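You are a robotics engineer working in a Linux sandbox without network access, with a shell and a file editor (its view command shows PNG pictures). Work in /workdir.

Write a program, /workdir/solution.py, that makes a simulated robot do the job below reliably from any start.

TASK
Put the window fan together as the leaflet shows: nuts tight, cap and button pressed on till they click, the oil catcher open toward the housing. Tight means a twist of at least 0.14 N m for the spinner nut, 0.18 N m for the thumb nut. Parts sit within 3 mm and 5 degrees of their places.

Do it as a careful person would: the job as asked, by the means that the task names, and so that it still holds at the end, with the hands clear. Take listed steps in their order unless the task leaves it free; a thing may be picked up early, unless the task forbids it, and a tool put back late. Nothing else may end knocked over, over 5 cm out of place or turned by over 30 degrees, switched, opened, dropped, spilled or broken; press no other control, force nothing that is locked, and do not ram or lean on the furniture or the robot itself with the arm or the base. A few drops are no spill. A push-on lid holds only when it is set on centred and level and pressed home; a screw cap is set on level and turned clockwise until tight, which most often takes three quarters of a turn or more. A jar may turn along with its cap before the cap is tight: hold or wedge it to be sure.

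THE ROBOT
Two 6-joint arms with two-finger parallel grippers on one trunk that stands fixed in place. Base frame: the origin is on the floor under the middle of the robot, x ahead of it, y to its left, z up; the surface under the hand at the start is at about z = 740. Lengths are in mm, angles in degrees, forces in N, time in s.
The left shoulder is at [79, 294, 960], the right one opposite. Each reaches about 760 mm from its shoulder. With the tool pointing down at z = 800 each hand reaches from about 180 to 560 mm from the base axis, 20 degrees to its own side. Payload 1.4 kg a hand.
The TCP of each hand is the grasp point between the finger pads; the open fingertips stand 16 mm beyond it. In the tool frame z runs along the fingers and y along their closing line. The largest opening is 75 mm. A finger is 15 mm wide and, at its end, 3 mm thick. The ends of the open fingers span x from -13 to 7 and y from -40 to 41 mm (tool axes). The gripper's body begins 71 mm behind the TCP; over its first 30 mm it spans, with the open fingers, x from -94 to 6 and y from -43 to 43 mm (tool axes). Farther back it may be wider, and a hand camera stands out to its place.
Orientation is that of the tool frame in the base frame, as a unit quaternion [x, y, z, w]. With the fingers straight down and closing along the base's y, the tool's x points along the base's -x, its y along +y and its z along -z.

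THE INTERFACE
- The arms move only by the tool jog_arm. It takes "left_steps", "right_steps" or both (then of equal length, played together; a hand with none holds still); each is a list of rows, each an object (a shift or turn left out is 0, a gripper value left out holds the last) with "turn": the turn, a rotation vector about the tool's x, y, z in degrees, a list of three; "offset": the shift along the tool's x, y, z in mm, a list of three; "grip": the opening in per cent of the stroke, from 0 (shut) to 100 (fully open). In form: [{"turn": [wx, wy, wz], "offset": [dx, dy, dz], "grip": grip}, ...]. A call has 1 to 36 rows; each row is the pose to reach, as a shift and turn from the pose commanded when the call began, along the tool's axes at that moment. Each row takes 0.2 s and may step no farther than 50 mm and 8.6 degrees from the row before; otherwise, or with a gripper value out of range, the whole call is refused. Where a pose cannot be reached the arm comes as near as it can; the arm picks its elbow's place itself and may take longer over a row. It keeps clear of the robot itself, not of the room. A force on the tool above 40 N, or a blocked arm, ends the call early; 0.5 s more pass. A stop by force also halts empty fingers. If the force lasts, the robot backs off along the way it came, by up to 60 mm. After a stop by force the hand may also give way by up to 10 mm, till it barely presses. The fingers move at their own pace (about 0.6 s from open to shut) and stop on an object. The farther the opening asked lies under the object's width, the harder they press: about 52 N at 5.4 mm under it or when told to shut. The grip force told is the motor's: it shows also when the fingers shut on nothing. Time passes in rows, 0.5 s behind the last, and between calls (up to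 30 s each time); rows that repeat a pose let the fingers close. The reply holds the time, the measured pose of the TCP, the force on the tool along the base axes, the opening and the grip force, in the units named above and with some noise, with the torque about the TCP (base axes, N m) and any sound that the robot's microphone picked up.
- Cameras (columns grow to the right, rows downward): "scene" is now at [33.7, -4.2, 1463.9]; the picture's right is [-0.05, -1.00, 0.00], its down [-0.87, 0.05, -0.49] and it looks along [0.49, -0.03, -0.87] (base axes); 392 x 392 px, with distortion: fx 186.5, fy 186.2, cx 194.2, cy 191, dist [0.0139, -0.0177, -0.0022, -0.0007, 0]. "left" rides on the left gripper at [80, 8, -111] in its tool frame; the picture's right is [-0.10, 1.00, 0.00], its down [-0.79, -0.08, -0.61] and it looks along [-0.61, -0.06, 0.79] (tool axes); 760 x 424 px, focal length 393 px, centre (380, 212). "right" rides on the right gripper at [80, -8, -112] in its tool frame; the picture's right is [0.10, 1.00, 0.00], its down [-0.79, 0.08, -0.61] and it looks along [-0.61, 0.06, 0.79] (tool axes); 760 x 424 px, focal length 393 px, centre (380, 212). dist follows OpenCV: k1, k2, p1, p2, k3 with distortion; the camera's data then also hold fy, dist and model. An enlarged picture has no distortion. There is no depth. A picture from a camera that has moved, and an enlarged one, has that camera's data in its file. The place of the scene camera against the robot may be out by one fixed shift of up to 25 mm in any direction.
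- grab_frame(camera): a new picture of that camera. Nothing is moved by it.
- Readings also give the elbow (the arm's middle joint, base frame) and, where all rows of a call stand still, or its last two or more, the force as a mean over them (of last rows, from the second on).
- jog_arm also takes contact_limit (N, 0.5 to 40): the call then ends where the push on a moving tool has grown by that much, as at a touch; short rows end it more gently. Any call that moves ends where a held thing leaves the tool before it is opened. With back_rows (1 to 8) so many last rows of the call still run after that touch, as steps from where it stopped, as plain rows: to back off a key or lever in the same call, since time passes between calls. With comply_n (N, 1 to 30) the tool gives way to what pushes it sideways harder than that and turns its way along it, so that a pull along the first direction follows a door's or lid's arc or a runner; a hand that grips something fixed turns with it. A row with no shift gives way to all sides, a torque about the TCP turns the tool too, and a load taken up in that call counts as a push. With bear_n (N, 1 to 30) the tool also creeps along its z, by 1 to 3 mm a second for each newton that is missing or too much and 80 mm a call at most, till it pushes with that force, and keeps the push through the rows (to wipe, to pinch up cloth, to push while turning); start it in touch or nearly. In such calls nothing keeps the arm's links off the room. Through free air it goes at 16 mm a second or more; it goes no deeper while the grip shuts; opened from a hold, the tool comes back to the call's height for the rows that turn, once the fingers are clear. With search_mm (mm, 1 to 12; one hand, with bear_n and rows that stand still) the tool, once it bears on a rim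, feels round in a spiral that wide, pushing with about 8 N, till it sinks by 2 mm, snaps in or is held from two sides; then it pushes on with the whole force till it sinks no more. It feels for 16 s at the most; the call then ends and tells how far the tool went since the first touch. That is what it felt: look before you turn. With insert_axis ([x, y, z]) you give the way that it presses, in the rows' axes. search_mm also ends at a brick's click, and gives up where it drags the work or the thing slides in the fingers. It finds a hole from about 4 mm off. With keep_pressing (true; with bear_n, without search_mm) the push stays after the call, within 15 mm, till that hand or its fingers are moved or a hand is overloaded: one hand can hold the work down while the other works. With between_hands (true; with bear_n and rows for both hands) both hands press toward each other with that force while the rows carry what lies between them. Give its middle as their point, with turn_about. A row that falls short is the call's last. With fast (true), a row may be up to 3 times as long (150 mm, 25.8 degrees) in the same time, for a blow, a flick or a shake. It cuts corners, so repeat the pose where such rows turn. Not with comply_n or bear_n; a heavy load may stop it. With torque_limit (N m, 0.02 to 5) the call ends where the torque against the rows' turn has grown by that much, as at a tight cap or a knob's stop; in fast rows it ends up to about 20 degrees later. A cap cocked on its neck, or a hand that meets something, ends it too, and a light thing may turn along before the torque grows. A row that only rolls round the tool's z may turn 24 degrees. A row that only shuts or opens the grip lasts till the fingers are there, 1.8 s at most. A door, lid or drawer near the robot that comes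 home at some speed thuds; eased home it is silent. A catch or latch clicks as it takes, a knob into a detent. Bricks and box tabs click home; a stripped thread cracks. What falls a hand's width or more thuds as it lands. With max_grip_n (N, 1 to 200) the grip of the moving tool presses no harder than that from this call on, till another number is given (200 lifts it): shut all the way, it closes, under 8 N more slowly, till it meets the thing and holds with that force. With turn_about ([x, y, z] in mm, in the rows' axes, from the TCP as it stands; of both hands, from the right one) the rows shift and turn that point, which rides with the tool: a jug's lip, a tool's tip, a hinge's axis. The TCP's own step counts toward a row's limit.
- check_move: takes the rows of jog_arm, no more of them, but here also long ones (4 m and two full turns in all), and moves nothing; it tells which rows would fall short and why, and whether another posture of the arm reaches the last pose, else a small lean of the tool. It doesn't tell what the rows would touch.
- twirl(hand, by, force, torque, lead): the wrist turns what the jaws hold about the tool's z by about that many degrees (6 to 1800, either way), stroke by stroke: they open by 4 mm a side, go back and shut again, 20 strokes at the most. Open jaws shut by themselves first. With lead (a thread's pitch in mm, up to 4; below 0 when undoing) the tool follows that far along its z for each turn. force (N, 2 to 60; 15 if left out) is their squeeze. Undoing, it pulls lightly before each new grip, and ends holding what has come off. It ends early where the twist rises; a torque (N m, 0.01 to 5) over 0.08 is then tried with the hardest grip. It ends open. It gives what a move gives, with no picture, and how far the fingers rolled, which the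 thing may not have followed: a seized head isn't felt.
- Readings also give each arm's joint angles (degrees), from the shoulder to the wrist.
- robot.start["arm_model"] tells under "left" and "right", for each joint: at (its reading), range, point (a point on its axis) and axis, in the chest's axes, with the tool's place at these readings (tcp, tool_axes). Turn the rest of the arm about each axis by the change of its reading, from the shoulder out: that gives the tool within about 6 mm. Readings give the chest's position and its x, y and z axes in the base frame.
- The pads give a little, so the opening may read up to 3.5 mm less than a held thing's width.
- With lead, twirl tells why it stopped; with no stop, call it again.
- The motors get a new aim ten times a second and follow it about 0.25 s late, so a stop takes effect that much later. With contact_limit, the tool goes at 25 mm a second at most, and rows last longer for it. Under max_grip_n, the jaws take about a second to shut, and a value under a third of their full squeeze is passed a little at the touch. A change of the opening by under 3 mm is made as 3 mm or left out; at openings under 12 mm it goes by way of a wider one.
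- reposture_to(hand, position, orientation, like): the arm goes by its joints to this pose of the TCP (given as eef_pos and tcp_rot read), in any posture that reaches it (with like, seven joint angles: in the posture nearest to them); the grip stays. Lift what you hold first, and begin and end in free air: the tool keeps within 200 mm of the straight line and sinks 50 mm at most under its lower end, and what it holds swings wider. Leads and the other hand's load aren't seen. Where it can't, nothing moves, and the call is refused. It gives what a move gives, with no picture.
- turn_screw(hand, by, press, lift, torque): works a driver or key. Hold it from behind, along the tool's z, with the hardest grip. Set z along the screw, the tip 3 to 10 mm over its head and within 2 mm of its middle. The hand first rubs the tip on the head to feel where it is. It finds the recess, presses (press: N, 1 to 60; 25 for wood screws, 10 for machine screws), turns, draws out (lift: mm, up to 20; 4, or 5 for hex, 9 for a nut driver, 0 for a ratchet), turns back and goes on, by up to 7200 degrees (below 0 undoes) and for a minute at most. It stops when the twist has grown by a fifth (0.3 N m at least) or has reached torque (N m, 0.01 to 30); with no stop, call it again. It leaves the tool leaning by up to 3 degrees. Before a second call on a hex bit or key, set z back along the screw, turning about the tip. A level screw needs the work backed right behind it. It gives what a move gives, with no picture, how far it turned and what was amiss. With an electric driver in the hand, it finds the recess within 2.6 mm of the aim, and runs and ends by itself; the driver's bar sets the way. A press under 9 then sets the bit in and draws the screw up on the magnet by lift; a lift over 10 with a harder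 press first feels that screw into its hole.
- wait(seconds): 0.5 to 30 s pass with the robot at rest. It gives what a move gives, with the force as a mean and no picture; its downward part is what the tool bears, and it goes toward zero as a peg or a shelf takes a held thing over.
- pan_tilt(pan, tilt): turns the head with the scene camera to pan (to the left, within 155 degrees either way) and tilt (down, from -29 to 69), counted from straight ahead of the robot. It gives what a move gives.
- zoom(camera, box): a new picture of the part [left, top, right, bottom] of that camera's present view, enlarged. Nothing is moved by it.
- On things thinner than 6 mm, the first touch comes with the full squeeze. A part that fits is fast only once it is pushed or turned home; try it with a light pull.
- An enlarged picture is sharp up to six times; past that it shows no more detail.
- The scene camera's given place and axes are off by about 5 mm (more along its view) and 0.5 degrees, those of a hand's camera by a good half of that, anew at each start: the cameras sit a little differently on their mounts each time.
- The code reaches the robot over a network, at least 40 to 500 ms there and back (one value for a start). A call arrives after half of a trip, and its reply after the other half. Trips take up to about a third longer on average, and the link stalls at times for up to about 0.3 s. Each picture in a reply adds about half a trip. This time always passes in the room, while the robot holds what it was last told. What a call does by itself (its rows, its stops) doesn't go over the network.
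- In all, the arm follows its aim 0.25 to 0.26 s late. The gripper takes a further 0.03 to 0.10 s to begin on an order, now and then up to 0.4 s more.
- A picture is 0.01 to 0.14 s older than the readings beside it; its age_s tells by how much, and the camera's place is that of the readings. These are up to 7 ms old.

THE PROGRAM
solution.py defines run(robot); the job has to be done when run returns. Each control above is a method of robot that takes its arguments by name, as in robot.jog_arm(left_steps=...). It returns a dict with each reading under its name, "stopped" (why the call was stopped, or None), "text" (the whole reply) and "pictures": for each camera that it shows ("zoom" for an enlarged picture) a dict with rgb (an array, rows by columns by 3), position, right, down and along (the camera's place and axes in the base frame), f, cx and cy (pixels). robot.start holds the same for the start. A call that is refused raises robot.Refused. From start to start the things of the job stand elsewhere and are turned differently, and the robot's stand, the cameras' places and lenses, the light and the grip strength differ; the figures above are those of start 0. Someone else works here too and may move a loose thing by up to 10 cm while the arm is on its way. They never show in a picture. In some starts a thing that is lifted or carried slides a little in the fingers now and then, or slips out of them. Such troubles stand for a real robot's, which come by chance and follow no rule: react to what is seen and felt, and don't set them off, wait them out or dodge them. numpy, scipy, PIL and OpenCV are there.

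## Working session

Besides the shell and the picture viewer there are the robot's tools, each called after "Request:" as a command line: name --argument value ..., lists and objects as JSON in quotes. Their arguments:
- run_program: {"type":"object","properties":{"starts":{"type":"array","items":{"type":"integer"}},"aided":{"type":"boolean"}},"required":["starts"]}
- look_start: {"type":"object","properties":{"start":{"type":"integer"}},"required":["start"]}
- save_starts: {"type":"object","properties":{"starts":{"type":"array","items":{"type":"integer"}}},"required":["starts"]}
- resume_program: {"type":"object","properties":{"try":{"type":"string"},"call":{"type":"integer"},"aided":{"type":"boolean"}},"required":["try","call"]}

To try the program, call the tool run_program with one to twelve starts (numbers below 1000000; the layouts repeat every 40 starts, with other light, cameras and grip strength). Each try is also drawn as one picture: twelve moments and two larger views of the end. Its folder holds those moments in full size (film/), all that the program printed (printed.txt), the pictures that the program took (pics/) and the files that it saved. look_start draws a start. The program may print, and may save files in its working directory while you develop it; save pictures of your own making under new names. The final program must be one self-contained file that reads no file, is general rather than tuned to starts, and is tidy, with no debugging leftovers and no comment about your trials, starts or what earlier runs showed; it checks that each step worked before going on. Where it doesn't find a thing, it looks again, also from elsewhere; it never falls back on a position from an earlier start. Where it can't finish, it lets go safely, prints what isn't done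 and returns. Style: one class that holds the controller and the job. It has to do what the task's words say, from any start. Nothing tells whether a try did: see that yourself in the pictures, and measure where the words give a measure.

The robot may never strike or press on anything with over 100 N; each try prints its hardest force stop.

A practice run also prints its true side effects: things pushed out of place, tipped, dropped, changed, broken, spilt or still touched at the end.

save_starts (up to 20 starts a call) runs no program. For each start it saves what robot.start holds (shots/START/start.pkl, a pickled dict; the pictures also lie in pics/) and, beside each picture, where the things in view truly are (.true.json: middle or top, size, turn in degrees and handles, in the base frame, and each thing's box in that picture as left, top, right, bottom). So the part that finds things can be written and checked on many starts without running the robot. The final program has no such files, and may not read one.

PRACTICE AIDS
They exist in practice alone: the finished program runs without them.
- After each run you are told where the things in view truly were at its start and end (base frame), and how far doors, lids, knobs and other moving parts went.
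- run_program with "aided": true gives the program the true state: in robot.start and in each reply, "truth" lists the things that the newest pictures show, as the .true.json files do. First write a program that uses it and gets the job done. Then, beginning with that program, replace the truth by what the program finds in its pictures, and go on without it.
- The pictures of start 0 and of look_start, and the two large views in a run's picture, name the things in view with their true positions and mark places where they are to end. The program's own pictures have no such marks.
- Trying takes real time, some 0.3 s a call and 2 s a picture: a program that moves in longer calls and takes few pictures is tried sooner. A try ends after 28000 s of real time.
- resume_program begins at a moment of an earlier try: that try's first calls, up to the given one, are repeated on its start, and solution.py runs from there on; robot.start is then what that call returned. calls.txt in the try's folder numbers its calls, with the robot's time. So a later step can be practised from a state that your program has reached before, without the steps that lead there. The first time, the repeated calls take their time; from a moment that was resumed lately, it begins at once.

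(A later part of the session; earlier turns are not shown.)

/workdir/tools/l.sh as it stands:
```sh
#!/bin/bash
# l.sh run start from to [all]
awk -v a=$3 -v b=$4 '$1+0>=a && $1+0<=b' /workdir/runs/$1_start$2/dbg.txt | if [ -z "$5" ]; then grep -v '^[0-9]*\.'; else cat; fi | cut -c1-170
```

View /workdir/tmp/m.png

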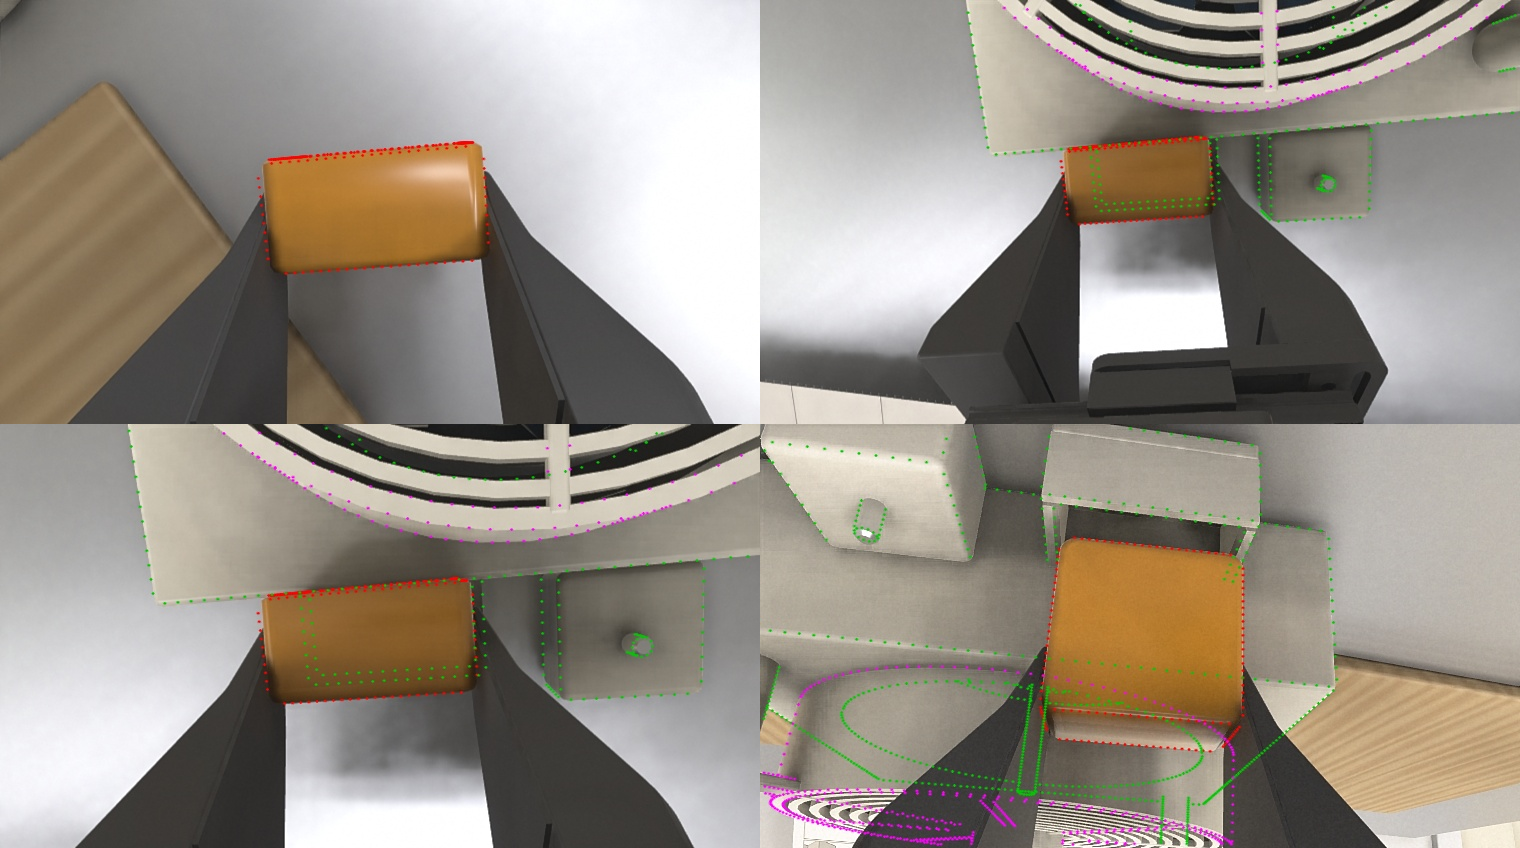

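```bash
cd /workdir; for d in runs/0{19,20,21,22,23,24,25}_start*; do awk -v n=$(basename $d) '/plan oil catcher/{on=1} /DONE oil catcher/{on=0; print n, way, held, "seats", s, "low", l} on&&/ way /{way=$3" "$4$5$6" "$7} on&&/held oil/{held=$0; sub(/.*catcher/,"",held)} on&&/seat using/{s++} on&&/ jiggle /{l++}' $d/dbg.txt; done | cut -c1-140 | sort -k2,4
```

```text
019_start20 left [-11.0.13.] 125  1.00 [0.89 0.07 -0.94 -0.34 0.16 0.03] 49.10 seats 3 low 1
019_start21 left [-11.0.13.] 125  0.84 [2.84 0.24 0.41 -1.63 -12.33 0.7 ] 49.30 seats 3 low 1
019_start23 left [-11.0.13.] 125  0.99 [0.09 -0.06 -0.89 -0.29 -2.22 -0.12] 49.30 seats 3 low 
019_start24 left [-11.0.13.] 125  0.97 [0.5 -0.14 -1.93 -0.02 -1.9 -0.25] 49.30 seats 3 low 
019_start29 left [-11.0.13.] 125  1.00 [0.67 0.11 -1.1 -0.42 -2.38 -0.3 ] 49.40 seats 3 low 
020_start55 left [-11.0.13.] 125  0.98 [0.38 -0.03 -0.8 -0.19 -0.32 -0.33] 49.50 seats 4 low 
020_start58 left [-11.0.13.] 125  1.00 [0.43 0.01 -1.04 -0.48 -1.91 -0.01] 49.20 seats 4 low 
020_start63 left [-11.0.13.] 125  0.97 [0.92 0.02 -1.42 -0.16 -2.52 0.07] 49.50 seats 4 low 
021_start43 left [-11.0.13.] 125  0.88 [3.96 0.17 -0.82 -0.08 -8.69 0.19] 49.30 seats 3 low 
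021_start44 left [-11.0.13.] 125  0.95 [0.67 -0.02 -2.29 -0.85 -0.96 -0.06] 49.30 seats 3 low 
021_start46 left [-11.0.13.] 125  1.00 [0.56 0.04 -0.98 -0.25 -2.13 -0.11] 49.40 seats 3 low 
021_start51 left [-11.0.13.] 125  0.87 [3.16 0.02 -0.19 -1.12 -9.25 0.39] 49.40 seats 3 low 
021_start52 left [-11.0.13.] 125  0.99 [0.87 0.04 -1.42 -0.65 -2.4 0.05] 49.30 seats 3 low 
021_start54 left [-11.0.13.] 125  0.92 [0.22 0.05 -1.24 -1.98 -0.78 0.44] 49.40 seats 3 low 
021_start56 left [-11.0.13.] 125  0.84 [3.03 0.11 -0.67 -0.75 -8.95 0.5 ] 49.30 seats 3 low 
021_start61 left [-11.0.13.] 125  1.00 [-0.13 0.05 -1.17 -0.37 -0.12 0.06] 49.30 seats 3 low 
021_start63 left [-11.0.13.] 125  0.95 [-0.01 0.01 -0.91 -0.23 -2.87 -0.54] 49.20 seats 3 low 
022_start40 left [-11.0.13.] 125  0.99 [0.29 0.05 -1.44 -0.69 -2.36 -0.04] 49.30 seats 3 low 
022_start57 left [-11.0.13.] 125  0.99 [0.14 -0.22 -0.49 0.89 -0.74 -0.49] 49.40 seats 3 low 
022_start60 left [-11.0.13.] 125  1.00 [0.96 0.01 -1.88 -0.59 -2.13 -0.23] 49.00 seats 3 low 
022_start69 left [-11.0.13.] 125  1.00 [0.81 0.18 -1.69 -0.34 -2.22 -0.06] 49.40 seats 3 low 
022_start81 left [-11.0.13.] 125  0.95 [0.28 0.01 -0.38 -1.24 -2.15 -0.34] 49.30 seats 3 low 
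022_start82 left [-11.0.13.] 125  0.99 [0.6 0.04 -1.01 -0.68 -0.93 -0.09] 49.30 seats 3 low 
023_start83 left [-11.0.13.] 125  0.88 [2.92 0.23 0.27 0.15 -10.78 0.5 ] 49.40 seats 3 low 
023_start84 left [-11.0.13.] 125  0.96 [0.7 0.18 -1.7 -0.36 -0.53 -0.06] 49.30 seats 3 low 
023_start86 left [-11.0.13.] 125  0.99 [0.76 0.02 -0.74 -0.2 -2.28 0. ] 49.40 seats 4 low 1
023_start88 left [-11.0.13.] 125  1.00 [0.56 -0.1 -1.31 0.85 -2.11 -0.06] 49.20 seats 3 low 
023_start92 left [-11.0.13.] 125  0.88 [3.06 0.03 0.3 -0.83 -10.02 0.11] 49.30 seats 3 low 
023_start93 left [-11.0.13.] 125  0.98 [0.83 -0.08 -1.37 -0.06 -1.86 -0.22] 49.30 seats 3 low 
024_start100 left [-11.0.13.] 125  1.00 [1.05 -0.06 -1.72 0.19 -2.34 0.03] 49.00 seats 3 low 
024_start101 left [-11.0.13.] 125  0.91 [3.01 -0.15 1.06 -0.78 -11.45 0. ] 49.30 seats 3 low 
024_start103 left [-11.0.13.] 125  1.00 [0.2 0.01 -1.53 -0.52 -1.79 -0.3 ] 49.40 seats 3 low 
024_start94 left [-11.0.13.] 125  0.97 [0.48 0.22 -1.81 -1.18 -0.74 -0.09] 49.20 seats 3 low 
024_start95 left [-11.0.13.] 125  0.98 [0.05 -0.06 -0.52 -1.37 -0.86 -0.29] 49.60 seats 3 low 
024_start97 left [-11.0.13.] 125  0.97 [0.61 -0.11 -1.2 -0.31 -0.62 -0.21] 49.40 seats 3 low 
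024_start98 left [-11.0.13.] 125  1.00 [0.9 0.15 -0.99 -0.47 -1.93 -0.17] 49.30 seats 3 low 
025_start104 left [-11.0.13.] 125  0.99 [0.57 -0.02 -1.55 -0.76 -2.03 -0.35] 49.30 seats 3 low 
025_start109 left [-11.0.13.] 125  1.00 [1.16 0.14 -1.15 -0.69 -1.24 -0.21] 49.50 seats 3 low 
025_start120 left [-11.0.13.] 125  0.98 [0.11 -0.01 -1.02 -0.61 -0.42 -0.28] 49.50 seats 3 low 
025_start121 left [-11.0.13.] 125  0.91 [-0.28 0.14 -0.08 -0.82 -10.93 0.38] 49.30 seats 3 low 1
025_start122 left [-11.0.13.] 125  0.88 [2.87 0.09 0.09 -0.47 -10.36 0.66] 49.40 seats 3 low 
025_start128 left [-11.0.13.] 125  1.00 [0.61 -0.18 -1.09 0.44 -2.49 0. ] 49.40 seats 3 low 
019_start26 left [11.0.13.] -120  0.95 [0.73 -0.22 -1.54 -1.4 2.97 -0.12] 49.40 seats 3 low 
019_start25 right [-11.0.13.] 125  0.99 [0.4 0.06 -1.24 0.37 -2.71 0.63] 49.30 seats 3 low 1
019_start27 right [-11.0.13.] 125  0.98 [0.05 0.06 -0.49 0.37 -0.97 -0.11] 49.40 seats 3 low 
020_start66 right [-11.0.13.] 125  0.99 [1.37 0.03 -1.23 1.07 -0.56 0.26] 49.30 seats 4 low 
021_start45 right [-11.0.13.] 125  0.97 [0.41 0.09 -0.34 -0.73 -0.53 0.01] 49.50 seats 3 low 
021_start49 right [-11.0.13.] 125  0.98 [-0.09 0.13 -0.57 1.11 -0.45 0.39] 49.30 seats 3 low 
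022_start64 right [-11.0.13.] 125  0.99 [0.45 -0.13 0.29 0.42 -0.34 -0.03] 49.40 seats 3 low 
022_start65 right [-11.0.13.] 125  0.96 [1.16 0.15 -0.69 0.55 -0.13 -0.02] 49.30 seats 3 low 
022_start67 right [-11.0.13.] 125  0.97 [0.53 0.2 -1.74 0.25 -0.61 0.1 ] 49.30 seats 3 low 
023_start85 right [-11.0.13.] 125  0.99 [0.5 0.15 -0.47 -0.32 0.56 0.26] 49.30 seats 3 low 
023_start89 right [-11.0.13.] 125  0.99 [0.8 -0.05 -1.53 -0.07 -1.44 0.1 ] 49.30 seats 3 low 
023_start91 right [-11.0.13.] 125  0.99 [0.54 -0. -1.79 0.43 -2.71 0.42] 49.20 seats 3 low 
024_start105 right [-11.0.13.] 125  0.98 [0.26 0. -0.79 0.87 -2.04 -0.23] 49.20 seats 3 low 
024_start107 right [-11.0.13.] 125  0.99 [0.43 -0.05 -1.19 0.01 -1.99 0.1 ] 49.30 seats 3 low 
025_start106 right [-11.0.13.] 125  0.98 [-0.82 0.04 -0.34 1.21 -2.02 -0.03] 49.40 seats 21 low 65
022_start59 right [11.0.13.] -105  0.87 [-0.06 -0.1 0.4 0.16 0.33 0.3 ] 49.10 seats 5 low 
023_start56 right [11.0.13.] -105  0.85 [0.09 0.04 -0.16 0.01 0.17 0. ] 49.30 seats 3 low 
019_start28 right [11.0.13.] -80  0.81 [-0.52 0.22 0.25 -0.47 -0.04 0.06] 49.20 seats 4 low 5
019_start22 right [11.0.13.] -85  0.84 [0.86 0.51 -1.06 1.25 0.4 -0.12] 49.30 seats 3 low 1
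020_start68 right [11.0.13.] -85  0.85 [-0.08 -0.01 0.28 -0.76 0.17 0.6 ] 49.30 seats 7 low 14
022_start62 right [11.0.13.] -85  0.84 [-0.39 0.5 0.23 1.15 0.3 -0.24] 49.10 seats 4 low 8
023_start87 right [11.0.13.] -85  0.86 [0.48 -0.03 0.29 -0.37 0.21 0.89] 49.40 seats 38 low 9
023_start90 right [11.0.13.] -85  0.81 [1.1 -0.14 0.35 -0.18 0.72 -0.28] 49.20 seats 4 low 2
024_start102 right [11.0.13.] -85  0.84 [-1.9 0.15 -2.07 0.53 0.52 -0.5 ] 49.30 seats 3 low 
024_start108 right [11.0.13.] -85  0.82 [-0.92 0.15 0.36 -0.81 0.3 0.19] 49.30 seats 3 low 4
024_start99 right [11.0.13.] -95  0.87 [-0.44 -0.17 -1.42 -1.14 0.28 0.1 ] 49.20 seats 3 low 
025_start139 right [11.0.13.] -95  0.89 [-0.1 -0.28 -0.83 -0.69 0.03 0.14] 49.30 seats 3 low 
```

```bash
cd /workdir && cat src/f_look.py
```

```text
    # ------------------------------------------------------------ looking

    def zoom(self, name, whole, point, radius):
        """An enlarged picture of what lies within `radius` of a point; `whole` tells how that camera sees."""
        half = whole.size * np.clip(radius * pixels_per_mm(whole, point) / whole.size[1], 1 / 12, 1 / 2)
        if half[1] > 0.45 * whole.size[1]:
            return self.call("grab_frame", camera=name)["pictures"][name]
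        middle = np.clip(project(whole, point), half, whole.size - half)
        return self.call("zoom", camera=name, box=np.r_[middle - half, middle + half].tolist())["pictures"]["zoom"]

    def scene_view(self, point, radius):
        view, whole = new_view(self.zoom("scene", self.overview, point, radius), self.scene), self.overview
        pixels = grid(*(range(5, size - 5, 6) for size in view.size))[None]
        in_whole = (pixels - view.centre) * whole.f / view.f + whole.centre
        gain = (sample(cv2.blur(view.rgb, (5, 5)), pixels) + 1) / (sample(whole.rgb, in_whole) + 1)
        view.table = whole.table * np.median(gain[0], 0)
        return view

    def hand_view(self, arm, point=UP, radius=1e4):
        camera = Record(pose=arm.tool @ true_mount(arm.hand, arm.errors))
        whole = new_view(self.robot.start["pictures"][arm.hand], camera)
        return new_view(self.zoom(arm.hand, whole, point, radius), camera)

    def screens(self, *without):
        """All that may hide an edge."""
        grippers = [Record(shape=gripper_shape(round(arm.held.width if arm.held else arm.opening)), pose=arm.tool)
                    for arm in self.arms]
        return grippers + self.obstacles(*without, *self.fixtures, *self.boards)

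    def fan(self, without):
        """The housing and the parts that are on it."""
        return self.obstacles(without, *self.boards, *self.fixtures, *(part for part in self.parts if not part.placed))

    def levels(self, part, point, radius):
        """The heights of the surfaces all round a point."""
        heights = np.arange(TABLE + 130, TABLE - 1, -1.0)
        probes = circle(radius, 0, 12) + point * (1, 1, 0)
        gaps = clearance(shifts((probes[:, None] + heights[:, None] * UP).reshape(-1, 3)), np.zeros((1, 4)),
                         self.boards + self.fan(part))
        return heights[(gaps.reshape(len(probes), -1) < 0.5).argmax(1)]

    def rests(self, part, point, eye):
        """The poses in which a part may lie where a point is seen from the eye, each with how far it may lean."""
        flat = {level for level in {*self.levels(part, point, part.radius + 30), *self.levels(part, point, 3)}
                if level in self.levels(part, at_height(eye, point, level + part.middle[2]), 5)} or {TABLE}
        for boss in (carry(board.pose, WASHER_REST) for board in self.boards if part.name == "red washer"):
            flat = {boss[2]} if np.linalg.norm(at_height(eye, point, boss[2]) - boss) < 15 else flat
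        ground = self.levels(part, point, part.radius + 6)
        downhill = -unit((ground == BOARD_TOP) @ circle(1, 0, 12))
        for lying, lean in rest_turns(part):
            leaning = 0.01 < abs(lying[2, 2]) < 0.999
            if leaning and (TABLE not in ground or unit(lying[:2, 2]) @ downhill[:2] < 0.6):
                continue
            for level in {TABLE} if leaning else flat:
                middle = at_height(eye, point, level - carry(lying, part.body - part.middle)[:, 2].min())
                yield pose(middle) @ lying @ pose(-part.middle), lean

    def locate(self, view, part, rests, reach, tries):
        """Tries some poses of a part, shifted by up to `reach`, on a view; gives the best guess."""
        screens, moves, guesses = self.screens(part), flat_moves(reach, reach / 6), []
        for T, lean in rests:
            move, score = best_move(view, Record(shape=part.shape, pose=T), moves, reach / 8, screens)
            spread = (reach, reach, 0.01 if part is self.housing else 1.5, lean, lean, 10)
            guesses.append((score, guess(part.shape, move @ T, spread, pose(carry(move @ T, part.middle)))))
        ranked = [option for _, option in sorted(guesses, key=lambda g: -g[0])]
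        leans = [round(option.pose[2, 2], 3) for option in ranked]
        guesses = [option for k, option in enumerate(ranked) if k < tries or leans.index(leans[k]) == k]
        for option in guesses:
            fit([view], [option], np.array([5, 3, 2, 1.3, 1.1]) * (1.5 if part.band else 1), screens)
            if not part.band:
                probes = np.pad(part.middle + part.face, ((0, 0), (0, 1)))
                outside = clearance(option.pose[None], probes, self.fan(part))[0] > -4
                option.match *= outside * min(1.0, option.seen / (0.65 * traced(view, option)[3].sum() + 1))
        guesses.sort(key=lambda g: -max(g.support, 1) * g.match * (1.0 if g.pose[2, 2] > 0.99 else 0.9))
        if view.size[0] > 400: D("  options", *[f"{angle(g.pose[:3, 2], UP):.0f}/{heading(g.pose[:3, 2]):.0f}:{g.support:.0f},{g.match:.2f}" for g in guesses[:3]], level=2)  #D
        return guesses[0]

    def survey(self):
        """Seeks the housing and the loose parts with the scene camera. What isn't found is left without a pose."""
        wanted = [part for part in self.parts if not part.placed]
        self.park()
        self.overview = new_view(self.call("grab_frame", camera="scene")["pictures"]["scene"], self.scene)
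        bare = project(self.overview, grid(range(220, 330, 10), range(-450, 450, 10), (TABLE,)))
        self.overview.table = np.median(sample(self.overview.rgb, bare[None])[0], 0)
        tiles = [self.scene_view(np.r_[xy, BOARD_TOP], 0.272 * carry(inverse(self.scene.pose), np.r_[xy, BOARD_TOP])[2])
                 for xy in TILES]
        self.chart = table_chart(tiles)
        for part in wanted:
            self.forget(part)
        if self.housing.pose is None or not self.watch_housing():
            self.find_housing(tiles)
        if not self.boards:
            self.calibrate_scene()
            self.chart = table_chart(tiles)
        for part in sorted(wanted, key=lambda p: -p.radius):
            self.find(part, tiles, self.chart)

    @staticmethod
    def forget(part, doubt=False):
        """Drops a part's pose; with `doubt`, what is seen there is less likely to be taken for the part again."""
        if part.pose is not None:
            part.last, part.pose, part.sure = part.pose @ pose(part.middle), None, False
            part.doubts += [part.last[:3, 3]] * doubt

    def odds(self, part, point):
        """How likely a part is to lie at a point, whatever shows there."""
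        ahead, aside, _ = carry(inverse(self.fixtures[-1].pose), point) if self.boards else UP
        stayed = part.last is not None and np.linalg.norm(point - part.last[:3, 3]) < 15
        outlying = ahead > 165 or abs(aside) > 480 or point[0] < 200
        doubts = sum(np.linalg.norm(point - doubt) < 30 for doubt in part.doubts) + outlying
        return (1.5 if stayed else 1.0) * 0.3 ** doubts

    def right_way_round(self, part, T):
        """Which side of a square part is its top: the upper one or, if it has toppled off a board, the outer one."""
        if part.last is not None:
            return like(part, T, part.last)
        places = [carry(inverse(board.home), T[:3, 3])[:2] for board in self.boards]
        outward = min((place - place.clip(-BOARD_HALF, BOARD_HALF) for place in places), key=np.linalg.norm)
        return max((T @ turn(z=a) for a in range(0, 360, 90)),
                   key=lambda option: -option[:3, 1] @ np.r_[unit(outward), 3])

    def find(self, part, tiles, chart):
        """Seeks a part on some views and the chart made of them."""
        taken, best, T = covered(chart, self.obstacles(*self.boards, self.fixtures[0])), 0.0, None
        spots = list(likely_spots(chart, part, taken, 2 if part.band else 4))
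        if part.last is not None:
            last = at_height(chart.eye, part.last[:3, 3], CHART_CORNER[2])
            spots = [last, *(spot for spot in spots if np.linalg.norm(spot - last) > 0.4 * min(part.radius, 30))]
        for spot in spots:
            view = max(tiles, key=lambda tile: margin(tile, project(tile, spot)))
            found = self.locate(view, part, self.rests(part, spot, chart.eye), 15 if part.band else part.radius / 2, 3)
            face = carry(found.pose, part.middle + part.face)
            cells = chart_cells(chart, face).clip(0, np.subtract(CHART_SIZE, 1))
            colour = (likeness(hues(view, project(view, face)[None])[0], part.colour)
                      * (1 - 0.7 * taken[tuple(cells.T)])).mean()
            score = colour * found.match ** 2
            D("  spot", part.name, spot[:2], "match", found.match, "colour", colour, level=2)  #D
            if score > 0.1 and score * self.odds(part, face.mean(0)) > max(best, 0.04):
                best, T = score * self.odds(part, face.mean(0)), found.pose
        part.pose = self.right_way_round(part, T) if best and part.turns == SQUARE else T
        D("found", part.name, best, WHERE(part), level=2 - (best < 0.2))  #D

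    def find_housing(self, tiles):
        """Finds the housing and which way round it stands; at first also how high the scene camera truly is."""
        self.set_housing(None)
        self.find(self.housing, tiles, self.chart)
        require(self.housing.pose is not None, "the housing isn't to be seen")
        view, housing = self.seek_flat(self.housing, 160, 10)
        sight, options = carry(housing.pose, self.housing.middle) - self.scene.pose[:3, 3], []
        for yaw, rise in grid(range(0, 360, 90), (0,) if self.boards else range(-39, 40, 13)):
            view.camera = guess(None, shift(z=rise) @ self.scene.pose, self.scene.spread)
            option = Record(shape=housing.shape, pose=pose(rise * (UP - sight / sight[2])) @ housing.pose @ turn(z=yaw))
            option = guess(housing.shape, best_move(view, option, flat_moves(12, 2), 2)[0] @ option.pose, ON_TABLE)
            fit([view], [option], (6, 4, 3, 2), cameras=[] if self.boards else [view.camera])
            options.append((option, view.camera))
        housing, camera = max(options, key=lambda pair: pair[0].support)
        vars(self.scene).update(vars(camera))
        self.set_housing(housing.pose)

    def views_of(self, arm, target, distances):
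        """Tool poses in free air from which a hand's camera looks at a point, and the joint angles for them."""
        mount, bearing, tools = true_mount(arm.hand, arm.errors), heading(target - arm_base(arm.hand)), []
        for yaw, tilt, lean, distance in grid(range(-90, 91, 30), (-20, 0, 20, 35), (-20, 0, 20), distances):
            T = tool_down(bearing + yaw, tilt) @ turn(x=lean)
            tools.append(pose(target - carry(T @ mount, distance * unit((0, -0.2, 1)))) @ T)
        tools = np.array(tools)
        joints, spare = self.reach(arm, tools)
        room = clearance(tools, gripper_balls(STROKE), self.obstacles(), 40)
        free = (spare > 14) & (joints[:, 1:3] > (-22, 42)).all(1) & (room > 38)
        return tools[free], joints[free]

    def look_at(self, part, distances):
        """Takes a hand's camera to where it has a free, slanting view of a part's face; gives that arm."""
        middle, options = carry(part.pose, part.middle), []
        for arm in self.arms:
            tools, joints = self.views_of(arm, middle, distances)
            sights = middle - (tools @ true_mount(arm.hand, arm.errors))[:, :3, 3]
            slant = np.abs(unit(sights) @ part.pose[:3, 2])
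            costs = (8 * self.hidden_share(arm, part, tools) + 6 * np.abs(slant - 0.75) + self.wariness(arm, tools)
                     + np.linalg.norm(sights, axis=1) / 100 + np.abs(joints[:, [0, 4, 5]]).sum(1) / 150)
            options += [(cost, arm, tool) for cost, tool in zip(costs, tools)]
        require(options, "no hand's camera gets a view of it")
        _, arm, tool = min(options, key=lambda option: option[0])
        D("look", arm.hand, _, self.reach(arm, tool)[0].round())  #D
        self.go_alone(arm, tool, STROKE)
        return arm

    def search(self, part):
        """Seeks a part anew, less sure of its colour; also from the hands, where it was and behind the housing."""
        part.colour = part.colour * [[1.0], [1.15]]
        self.survey()
        places = [self.housing.pose[:3, 3] + (150, aside, 0) for aside in (90, -90)]
        for place in places if part.last is None else [np.r_[part.last[:2, 3], BOARD_TOP], *places]:
            if part.pose is None:
                part.pose = pose(place)
                try:
                    view = self.hand_view(self.look_at(part, (300, 380)))
                finally:
                    part.pose = None
                bare = project(view, self.chart.points[likeness(self.chart.hues, TABLE_COLOUR) > 0.5][::50])
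                view.table = np.median(sample(view.rgb, np.r_[bare[margin(view, bare) > 0], [view.centre]][None])[0], 0)
                self.find(part, [view], table_chart([view]))
        if part.pose is None:
            part.doubts.clear()
            raise RuntimeError("it isn't to be seen")

    def inspect(self, arm, part):
        """Looks closely at a lying part with a hand's camera, and a little wider if it doesn't show."""
        middle = carry(part.pose, part.middle)
        sight = unit(middle - (arm.tool @ true_mount(arm.hand, arm.errors))[:3, 3])

        def telling(T):
            """The catcher's open side can't be told from its back at a glancing angle."""
            return part.turns != SQUARE or abs(T[:3, 2] @ sight) > 0.45

        for reach in (8, 24):
            view = self.hand_view(arm, middle, reach + (37 if part.name == "fan wheel" else 1.5 * part.radius + 6))
            if part.band:
                rests = [(move @ part.pose, 3.0) for move in flat_moves(reach, reach)]
                found = self.locate(view, part, rests, reach / 2, 9)
                found = lock_on_bars(view, found, self.screens(part))
            else:
                tipped = [(about(middle, turn(*tilt)) @ part.pose, 10.0) for tilt in circle(18, 0, 6)]
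                rests = [rest for rest in (*tipped, *self.rests(part, middle, self.chart.eye)) if telling(rest[0])]
                found = self.locate(view, part, [(part.pose, 3.0 if telling(part.pose) else 0.2), *rests], reach, 60)
            free = guess(part.shape, found.pose, (5, 5, 5, 10, 10, 10), pose(carry(found.pose, part.middle)))
            fit([view], [free], (3, 2, 2, 1.3, 1.1 * (1.5 if part.band else 1)), self.screens(part))
            D("  free", found.support, free.support, free.step.round(1), level=2)  #D
            found = free if free.support > 1.08 * found.support and telling(free.pose) else found
            if part.sure and not part.band:
                kept = guess(part.shape, part.pose, (4, 4, 1.5, 3, 3, 5), pose(middle))
                fit([view], [kept], (4, 2.5, 2, 1.3, 1.1), self.screens(part))
                found = kept if kept.match > found.match + 0.04 else found
            SHOW(view, [found], "inspect")  #D
            if part.shape.bars is not None and stripiness(view, part.shape, found.pose[None]) < 0.3:
                D("MISS", part.name, found.match)  #D
                continue
            on_grille = found.pose[2, 3] > TABLE + 90 and not part.band
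            if found.match > (0.82 if on_grille else 0.65):
                if part.turns == SQUARE and back_to_front(view, found.pose):
                    found.pose = found.pose @ about(part.middle, turn(y=180))
                part.pose, part.sure = like(part, found.pose, part.pose), part.sure or telling(found.pose)
                D("inspect", part.name, found.match, WHERE(part))  #D
                return
            D("MISS", part.name, found.match)  #D
        self.forget(part, doubt=True)
        raise RuntimeError("it isn't where it was")

    @staticmethod
    def held_guesses(arm, tilts=()):
        """The held part as it is thought to sit, and slid or tilted. A small one stays as far from the camera."""
        part, frame = arm.held, arm.tool @ pose(PAD_POINT) @ turn(y=-33)
        moves = [*shifts(on_axis(0, -3, -6, -9, 3)), *(frame @ turn(y=tilt) @ inverse(frame) for tilt in tilts)]
        return [guess(part.shape, move @ part.pose, (4, 0.7, 4 if part.band else 0.1, 2, 10, 2), frame)
                for move in moves]

    def measure_grasp(self, arm):
        """Sees how a part sits in the fingers; tells whether it is still there."""
        part, options = arm.held, self.held_guesses(arm, (0, -12, 12, -26, 26))
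        view, screens = self.hand_view(arm, carry(part.pose, part.middle), 1.3 * part.radius + 10), self.screens(part)
        slides = shifts(grid(range(-9, 10), (0,), range(-9, 10) if part.band else (0,)) @ options[0].frame[:3, :3].T)
        for option in options[-5:]:
            option.first = option.pose = best_move(view, option, slides, 0.7, screens)[0] @ option.pose
        found = likeliest(view, options, (4, 2.5, 1.5, 1, 0.7), screens)
        found = guess(part.shape, found.pose, (1, 0.7, 1 if part.band else 3, 2, 2, 2), found.frame)
        fit([view], [found], (0.6, 0.6, 0.6), screens)
        SHOW(view, [found], "held")  #D
        D("held", part.name, found.match, to_six(inverse(found.frame) @ found.pose @ inverse(part.pose) @ found.frame), arm.opening)  #D
        if found.match > 0.5:
            backward = part.turns == SQUARE and back_to_front(view, found.pose)
            part.pose = found.pose @ about(part.middle, turn(y=180 * backward))
            arm.grasp = inverse(arm.tool) @ part.pose
            require(not backward, "it is held the wrong way round")
        return found.match > 0.5

    def sight_fan(self, arm, part, options):
        """Sees a part and the fan together; gives the best guess of the part, and its seat as seen or None."""
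        middle, seat = carry(part.pose, part.middle), self.housing.pose @ part.seat
        mouth = carry(seat, part.middle * (part.turns == SQUARE)) + UP * part.engage
        views = [self.hand_view(arm)]
        if not part.band:
            views.append(self.hand_view(arm, (mouth + middle) / 2, part.radius + 24))
        option = likeliest(views[-1], options, (4, 2.5, 1.5, 1), self.screens(part))
        things = [thing for thing in self.fan(part) if thing.turns in (LOPSIDED, EARED)]
        screens, fits = self.screens(part, *things), []
        for move in (np.eye(4), best_move(views[0], things[-1], flat_moves(12, 1.5), 1.5, [*screens, option])[0]):
            guesses = [guess(thing.shape, move @ thing.pose, FAN_PLAY, pose(mouth)) for thing in things]
            fits.append([*guesses, guess(option.shape, option.pose, option.spread, option.frame)])
            fit(views, guesses, (5, 3), [*screens, option])
            fit(views, fits[-1], (2, 1.3, 1), screens)
        *guesses, found = max(fits, key=lambda each: sum(g.support * g.match for g in each) + 15 * (each is fits[0]))
        base = guesses[-1 if part.name == "guard cap" else 0]
        for k, view in enumerate(views): SHOW(view, [found, *guesses], f"seat{k}")  #D
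        D(" seat", *[x for g, t in zip(guesses, things) for x in (t.name[-5:], g.match, int(g.seen), to_six(pose(-mouth) @ g.pose @ inverse(t.pose) @ pose(mouth))[[0, 1, 2, 5]].round(1))], "part", found.match, to_six(inverse(found.frame) @ found.pose @ inverse(part.pose) @ found.frame).round(1))  #D
        base, thing = max(zip(guesses, things), key=lambda pair: pair[0].match + 0.25 * (pair[0] is base))
        found.hides_fan = base.seen < 25
        if found.hides_fan:
            return found, seat
        return found, base.pose @ inverse(thing.pose) @ seat if base.match > 0.5 else None

    def seat_from_above(self, part):
        """The seat of a large held part as its arm would see it, by what the scene camera shows of both."""
        self.watch_housing()
        found = self.seek_flat(part, 1.3 * part.radius, 6)[1]
        D(" above", found.match, found.seen, to_six(pose(-part.pose[:3, 3]) @ part.pose @ inverse(found.pose) @ pose(part.pose[:3, 3])).round(1))  #D
        return part.pose @ inverse(found.pose if found.match > 0.72 else part.pose) @ self.housing.pose @ part.seat

    def seek_flat(self, thing, radius, reach):
        """Finds something that lies level within `reach` of where it is thought to be; gives view and guess."""
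        view, screens = self.scene_view(carry(thing.pose, thing.middle), radius + reach), self.screens(thing)
        options = [Record(shape=thing.shape, pose=thing.pose @ turn(z=a))
                   for a in np.arange(-reach, reach + 1, 5) * 0.3]
        ranked = sorted(((*best_move(view, o, flat_moves(reach, 3), 2.5, screens), o) for o in options),
                        key=lambda m: -m[1])
        options = [guess(thing.shape, move @ option.pose, ON_TABLE) for move, _, option in ranked[:3]]
        for option in options:
            fit([view], [option], (7, 5, 3, 2), screens)
        found = max(options, key=lambda option: option.support)
        SHOW(view, [found], "flat")  #D
        return view, found

    def board_spots(self):
        """About where the board on either side of the housing lies."""
        wood = likeness(self.chart.hues, BOARD_COLOUR)
        size = tuple(int(2 * half / CHART_STEP) for half in BOARD_HALF[::-1])
        score = 2 * cv2.blur(wood, size) - 1.2 * cv2.blur(wood, (size[0] + 20, size[1] + 20))
        for side in (1, -1):
            beside = np.abs(self.chart.points[..., 1] - self.housing.pose[1, 3] - 300 * side) < 130
            yield shift(*self.chart.points[beside][score[beside].argmax()][:2], TABLE)

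    # ------------------------------------------------------------ calibrating

    def calibrate_scene(self):
        """Corrects the scene camera's height and lean by the housing and the boards, which lie flat on the table."""
        view, housing = self.seek_flat(self.housing, 160, 10)
        shape = add_box(new_shape(6.0), (*-BOARD_HALF, 0), (*BOARD_HALF, BOARD_TOP - TABLE), 1.0)
        views, boards = zip(*(self.seek_flat(Record(shape=shape, pose=T, middle=UP), 175, 45)
                              for T in self.board_spots()))
        fit([view, *views], [housing, *boards], (6, 4, 3, 2), cameras=[self.scene])
        self.housing.pose = housing.pose
        self.boards = [Record(shape=shape, pose=board.pose, home=board.pose, middle=UP) for board in boards]
        leaflet = add_solid(new_shape(), corners((BOARD_HALF[0] + 10, -225, 0), (BOARD_HALF[0] + 150, 225, 330)))
        self.fixtures.append(Record(shape=leaflet, pose=between(boards[0].pose, boards[1].pose, 0.5)))
        D("scene", np.array([b.match for b in boards]), self.scene.step, housing.match, WHERE(self.housing, True))  #D

    def watch_housing(self, reach=10):
        """Finds the housing anew near where it was."""
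        found = self.seek_flat(self.housing, 150, reach)[1]
        if found.match > 0.6:
            self.set_housing(found.pose)
        D("watch", found.match, WHERE(self.housing))  #D
        return found.match > 0.6

    def sees_housing(self, arm):
        """Whether a hand's camera shows the housing about where it is thought to be."""
        view, screens = self.hand_view(arm), self.screens(self.housing)
        move = best_move(view, self.housing, flat_moves(12, 2), 2, screens)[0]
        housing = guess(self.housing.shape, move @ self.housing.pose, (5, 5, 5, 1, 1, 1))
        fit([view], [housing], (8, 5, 3, 2), screens)
        D("sees", housing.match, to_six(inverse(self.housing.pose) @ housing.pose).round(1))  #D
        return housing.match > 0.55

    def set_housing(self, T):
        self.housing.pose = T
        for part in self.parts:
            if part.placed:
                part.pose = None if T is None else T @ part.seat

    def calibrate_mount(self, arm):
        """Finds how the hand's camera sits by the outline of the open fingers."""
        arm.errors[12:] = 0
        view = self.hand_view(arm)
        view.camera = guess(None, view.camera.pose, ERROR_SPREAD[12:], view.camera.pose)
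        fingers = guess(gripper_shape(STROKE, solid=False), arm.tool, [0.001] * 6)
        fit([view], [fingers], (9, 6, 4, 2, 1, 1), cameras=[view.camera])
        if fingers.match > 0.6:
            arm.errors[12:] = view.camera.step
        spread = np.array([0.6, 0.6, 0.6, 0.25, 0.25, 0.25]) if fingers.match > 0.6 else ERROR_SPREAD[12:]
        arm.mount = arm.errors[12:].copy(), spread
        D("mount", arm.hand, view.camera.step, fingers.match)  #D

    def viewpoint(self, arm, used):
        """A tool pose from which the hand's camera sees the housing, and its posture, unlike those used."""
        for farthest in (310, 380, 450):
            tools, joints = self.views_of(arm, carry(self.housing.pose, UP * HOUSING_TOP), range(240, farthest + 1, 70))
            if len(tools) > 12:
                break
        require(len(tools), "a hand's camera gets no view of the housing")
        apart = np.linalg.norm((joints[:, None] - (used or [joints.mean(0)])) / (1, 1, 1.5, 1, 0.7, 2), axis=2).min(1)
        choice = apart.argmax() if used else apart.argmin()
        return tools[choice], joints[choice]

    def sight_housing(self, arm):
        """Notes where the hand's camera truly is, by its view of the housing."""
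        view, screens = self.hand_view(arm), self.screens(self.housing)[:2]
        eye, span = view.camera.pose, np.linspace(-1, 1, 25) * (12 if len(arm.sightings) < 3 else 4)
        moves = np.array([eye @ turn(*angles) @ inverse(eye) for angles in grid(span, span, span[6:19:3])])
        options = [Record(shape=self.housing.shape, pose=pose(eye[:3, :3] @ offset) @ self.housing.pose)
                   for offset in 1.5 * span[-1] * np.r_[on_axis(0, -1, 1), circle(1, 0, 4)]]
        options = [guess(o.shape, best_move(view, o, moves, span[-1] / 4, screens)[0] @ o.pose, (15, 15, 15, 4, 4, 4))
                   for o in options]
        housing = likeliest(view, options, (12, 9, 6, 4, 2, 1.5), screens)
        SHOW(view, [housing], "cal")  #D
        D("  sight", arm.hand, arm.links, "match", housing.match, housing.seen, to_six(inverse(self.housing.pose) @ housing.pose), level=2)  #D
        if housing.match > 0.7:
            frame, noise = pose(housing.pose[:3, 3]), np.linalg.inv(housing.information) + np.diag(SIGHTING_NOISE ** 2)
            arm.sightings.append(Record(bent=arm.links + sag(arm.hand, arm.links), seen=inverse(eye) @ frame,
                                        truly=self.housing.pose @ inverse(housing.pose) @ frame,
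                                        weights=np.linalg.inv(np.linalg.cholesky(noise))))
            self.fit_errors(arm)

    def calibrate_arm(self, arm, count):
        """Looks at the housing from one posture after another, till the arm's errors rest on `count` sightings."""
        before = self.housing.pose, list(arm.sightings), arm.errors
        used = [sighting.bent for sighting in arm.sightings]
        while len(arm.sightings) < count and len(used) < count + 3:
            tool, joints = self.viewpoint(arm, used)
            used.append(joints)
            self.go_alone(arm, tool, STROKE)
            self.sight_housing(arm)
        self.park()
        if not self.watch_housing() or np.linalg.norm((self.housing.pose - before[0])[:3, 3]) > 3:
            arm.sightings, arm.errors = before[1:]
            raise RuntimeError("the housing isn't where it was")
        require(len(arm.sightings) >= 4, "a hand's camera doesn't find the housing")

    def fit_errors(self, arm):
        def misses(errors):
            mount, (fitted, spread) = true_mount(arm.hand, errors), arm.mount
            at_start = true_tool(arm.hand, arm.first, errors)[:3, 3] - arm_frames(arm.hand, arm.first)[-1][:3, 3]
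            pads = inverse(mount)[:3, 3] - inverse(true_mount(arm.hand, np.r_[errors[:12], fitted]))[:3, 3]
            rows = [s.weights @ to_six(inverse(s.truly) @ true_tool(arm.hand, s.bent, errors) @ mount @ s.seen)
                    for s in arm.sightings]
            rows = [row / (1 + row @ row / 40) ** 0.25 for row in rows]
            return np.concatenate([(errors - USUAL_ERRORS) / ERROR_SPREAD, at_start / 10, 2 * pads / spread[:3],
                                   (errors[15:] - fitted[3:]) / spread[3:], *rows])

        result = least_squares(misses, arm.errors, x_scale=ERROR_SPREAD, method="lm", max_nfev=120)
        arm.errors = result.x
        arm.tool = self.tool_at(arm, arm.links)
        D("  errors", arm.errors, "chi", np.sqrt((result.fun[27:] ** 2).mean()), level=2)  #D
```

```bash
cd /workdir; tools/l.sh 025 122 745 990 | cut -c1-150 | grep -v jiggle | head -90; grep -n "AIMS\|JIGGLES" src/*.py | head; grep -n -A14 "^def likeliest" src/d_vision.py
```

```text
745  seat using 0.90 87 [-1. -0.9 -0.3 0.1] guard 0.93 436 [-1.8 -0.5 -0.4 -0.2] part 0.91 [-1.2 -0.4 0.9 -0.1 0.5 0. ]
745  gap [-0.2 0.3 -0.1] 0.62 
745 DONE thumb nut  t 1561.50
745 plan guard cap 10.71 direct 10.71 pick 2.93 place 3.57 True
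745   way left [0. 0. 10.] 10 [-64. 70. 51. 17. -16. -2.] [-32. 48. 59. 60. -1. -3.]
748 inspect guard cap 0.97 [ 398.7 -237.7 754.7] tilt 28 dir 180 yaw -179.8
748 plan guard cap 10.31 direct 10.31 pick 1.57 place 3.57 True
748   way right [0. 0. 10.] -35 [7. 51. 86. 58. -3. 10.] [25. 64. 44. 71. -36. 107.]
754 inspect guard cap 1.00 [ 398.7 -238. 754.5] tilt 26 dir -176 yaw -179.8
757  gripped 32.90 [-0.8 0.6 -0.2 0.1 0.1 -0.2]
759 held guard cap 0.97 [1.19 0.16 0.38 -0.01 -1.91 0.03] 32.90
760 watch 0.95 [456.4 61.7 804.5] tilt 0 dir -158 yaw -86.5
765  seat using 0.94 117 [4.5 2.5 0. 0.2] guard 0.89 399 [4.1 1.6 -0.8 -0.2] part 0.99 [0. -0. -0. 0.5 0.9 0. ]
768  seat using 0.98 104 [5.8 3.4 0.8 0.2] guard 0.89 474 [4.8 2.8 -0.1 -0.3] part 0.96 [-0. -0. 0. 0.7 0.4 0. ]
772   lower 3.69 6.61 [0.6 1. 6.6 -0.1 0. 0.2] 
773   lower 1 6.80 [0.5 0.9 6.8 -0.1 0.1 0.2] 
776   lower -0.70 6.12 [1.5 1.8 6.2 0.2 -0.3 0.4] 
780  seat using 0.95 111 [4.4 3.4 0.4 0.2] guard 0.90 404 [3.8 2.7 -0.6 -0.2] part 0.97 [-0.1 0. 0.1 2. 3.1 0.1]
782   lower 3.47 7.31 [-0.1 0.8 7.3 -0. 0.1 0.1] 
783   lower 1 6.80 [0.1 1.1 6.8 -0. 0.1 0.1] 
786   lower -0.70 5.85 [0.4 1.8 5.8 -0.1 -0.2 0.1] 
791   lower 0.30 7.07 [3. 1. 7.1 -0.7 -0.4 0.2] 
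792   lower -1.70 7.59 [3. 0.9 7.6 -0.8 -0.4 0.2] 
797  seat using 0.94 117 [3.9 2.3 0.8 0.1] guard 0.89 434 [3.4 2.2 -0.3 -0.2] part 0.97 [0. 0.1 -0. -0.9 -2.9 -0. ]
803   lower 4.23 8.01 [0.5 0.5 8. 0.3 -0.2 0.1] 
804   lower 1 7.19 [0.7 0.1 7.2 0.1 -0.2 0.1] 
809  seat using 0.96 113 [4.7 2. 0.6 0.1] guard 0.93 389 [4.3 1.5 -0.3 -0.2] part 0.99 [0. 0. -0. -0.6 -0.1 -0. ]
815   lower 8.61 11.50 [-0.4 -0.6 11.5 -0.5 -0.1 0.2] 
816   lower 3.61 8.21 [-1. 0.6 8.2 -0.3 -0.1 0.1] 
817   lower 1 7.16 [-0.9 0.3 7.2 -0.6 -0.1 0.1] 
818   lower -1 8.01 [-0.9 -0. 8. -0.6 -0.1 0.1] 
821   lower 0.51 8.23 [-0.4 -0.5 8.2 -0.8 -0.4 -0. ] 
824   lower 0.73 9.45 [-0.4 -0.5 9.5 -0.7 -0.3 0.2] 
825   lower -1.27 9.42 [-0.3 -1.6 9.4 -1.1 -0.3 0.2] 
828   lower 1 7.59 [1.7 -0.2 7.6 -0.8 -0.3 0.1] 
829   lower -1 8.22 [1.7 -0.6 8.2 -0.9 -0.4 0.1] 
832  seat using 0.96 108 [4.4 2.5 0.6 0.1] guard 0.90 427 [3.5 2.3 -0.8 -0.1] part 0.94 [0. 0. -0.1 -1. -2.5 -0.1]
838   lower 6.58 10.08 [0.5 -1.8 10.1 0. -0.1 -0.1] 
839   lower 1.58 7.88 [0.7 -2.3 7.9 -0.3 -0.2 0.1] 
840   lower -0.42 7.81 [1. -2.4 7.8 -0.7 -0.3 0.1] 
846  seat using 0.94 106 [5.4 2.5 0.8 0. ] guard 0.92 405 [4.7 2.2 -0.8 -0.3] part 0.97 [-0.1 -0.1 0. 0.5 1.5 0. ]
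849   lower 5.65 10.09 [0.4 -1.1 10.1 -0.4 0.2 -0. ] 
850   lower 1 6.14 [0.1 0.1 6.1 -0.3 0.2 -0. ] 
851   lower -1 6.55 [0.1 -0.1 6.5 -0.4 0.2 -0. ] 
858  seat using 0.95 108 [3.5 3.5 1. 0.3] guard 0.93 394 [3.1 2.7 0. -0.1] part 0.99 [0. 0.1 0. 0.4 0.4 0. ]
863   lower 3.87 7.90 [1.2 0.2 7.9 0. -0.1 -0.1] 
864   lower 1 6.60 [1.6 -0.1 6.6 -0.2 -0.3 -0.1] 
865   lower -1 6.38 [2.4 -0.2 6.4 -0.4 -0.7 -0. ] 
871  seat using 0.95 117 [4.3 3. 0.7 0.2] guard 0.93 386 [3.8 2.4 -0.2 -0.1] part 0.96 [-0. 0. -0. -0.5 0.7 -0. ]
875   lower 4.88 8.83 [0.5 -0.1 8.8 -0.5 -0.1 0.1] 
876   lower 1 7.40 [0.6 -0.7 7.4 -0.8 -0.2 0.1] 
877   lower -1 7.73 [0.8 -1.4 7.7 -1. -0.3 0.1] 
880   lower 0.23 8.70 [0.7 -1.9 8.7 -1. -0.4 0.1] 
881   lower -1.77 7.76 [0.6 -1.7 7.8 -1.1 -0.4 0.1] 
884   lower 0.26 8.62 [0.8 -3. 8.6 -1.2 -0.4 -0. ] 
885   lower -1.74 7.71 [0.7 -2.4 7.7 -1.1 -0.4 -0. ] 
885 TROUBLE it doesn't go on
894 plan guard cap 9.19 direct 11.63 pick 1.57 place 3.55 False
894   way right [0. 0. 10.] -10 [8. 31. 119. 20. -0. 11.] [41. 43. 103. 44. -12. 74.]
897 inspect guard cap 1.00 [ 398.8 -239.8 754.3] tilt 27 dir -179 yaw 179.8
903  gripped 32.90 [0.6 0.5 1.1 -0. 0.1 -0.2]
905 held guard cap 0.99 [0.91 0.21 0.4 0.62 -1.49 -0.28] 32.90
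910 plan guard cap 5.72 direct 5.72 pick 1.77 place 3.55 True
910   way left [0. 0. 10.] 0 [-60. 40. 102. 32. 0. 2.] [-37. 45. 65. 66. 0. 102.]
916 inspect guard cap 0.99 [259.3 0.3 746.4] tilt 1 dir 41 yaw 149.9
919  gripped 32.70 [0.3 -0.5 -0.6 0.1 0.1 0.2]
921 held guard cap 0.92 [-0.04 0.12 0.39 0.74 0.24 -0.5 ] 32.70
922 watch 0.60 [456.4 61.7 804.5] tilt 0 dir -158 yaw -86.5
926  seat using 0.95 54 [0.5 -0.7 0.7 -0. ] guard 0.90 438 [0.3 -0.8 -0.2 -0.2] part 0.93 [0. 0. -0. 0. 0.1 -0. ]
929  seat using 1.00 47 [0.5 -0.3 0.1 -0. ] guard 0.91 424 [0.3 -0.4 -0.8 -0.2] part 0.95 [0.1 -0. 0. -0.1 -0.5 0.1]
933   lower 3.92 5.86 [0.7 0.7 5.9 0.2 -0.2 0.2] 
934   lower 1 2.78 [0.4 -0. 2.8 -0. -0.3 0.1] 
935   press 8 [-1.1 -0.6 3.4 0.3 -0.1 -0. ] [0.3, 0.8, 6.0]
936 TEXT ['heard: snap']
936   press 16 [-2.1 -0.4 6.2 0.4 -0.3 0. ] [1.9, -0.6, 16.3]
936   on -3.49 1.89 
941  seat using 0.98 54 [-0.6 -0.5 0. -0.2] guard 0.91 435 [-0.6 -0.5 -0.8 -0.3] part 0.87 [-0.2 0.4 1.5 0. 0.5 0. ]
941  gap [0.2 0.1 0.8] 0.55 
941 DONE guard cap  t 1938.60
941 look left 3.01 [28. 5. 142. -9. 4. -19.]
944 MISS oil catcher 0.60
945 MISS oil catcher 0.56
945 TROUBLE it isn't where it was
957 watch 0.95 [456.4 61.7 804.5] tilt 0 dir -160 yaw -86.5
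957 look left 3.08 [10. 25. 103. 34. -24. -12.]
959 inspect oil catcher 0.73 [487.1 494.5 772.3] tilt 99 dir 71 yaw -19.0
959 plan oil catcher 5.17 direct 5.17 pick 1.22 place 2.98 True
959   way left [-11. 0. 13.] 125 [21. 40. 95. 25. -20. -45.] [-46. 17. 134. 1. -26. -42.]
962 inspect oil catcher 0.90 [482.3 491.2 777.2] tilt 91 dir 69 yaw -20.5
967  gripped 49.40 [0.1 -0.8 -0.9 0.4 -0.2 0.4]
src/e_arm.py:11:AIMS = ((0, 0, 0), (0, 0, 0), (0, 2.5, 0), (0, -2.5, 0), (2, 0, 0), (-2, 0, 0), (0, 5, 0), (0, -5, 0))  # about a seat
src/e_arm.py:12:JIGGLES = (1.2, 2.0, 3.0, 3.5, 4.0, 4.5)  # N
src/h_work.py:225:                self.jiggle(arm, JIGGLES[jiggles])
src/h_work.py:265:        for offset in carry(turn(z=heading(goal[:3, 1])), AIMS):
179:def likeliest(view, options, reaches, screens):
180-    """Fits some guesses of a thing one by one; gives the first, unless another is clearly better."""
181-    merits = []
182-    for option in options:
183-        fit([view], [option], reaches, screens)
184-        merits.append(max(option.support, 1) * option.match / (12 + ((option.step / option.spread) ** 2).sum()))
185-    merits[0] *= 1.15
186-    return lock_on_bars(view, options[np.argmax(merits)], screens)
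187-
188-
189-def hues(view, pixels):
190-    """Brightness, redness and yellowness at some pixels, against the table's. What is overexposed counts as white."""
191-    rgb = sample(view.rgb, pixels)
192-    ratios = (rgb + 4) / (view.table + 4)
193-    ratios += ((rgb - 225) / 25).clip(0, 1) * (ratios.max(-1, keepdims=True) - ratios)
```

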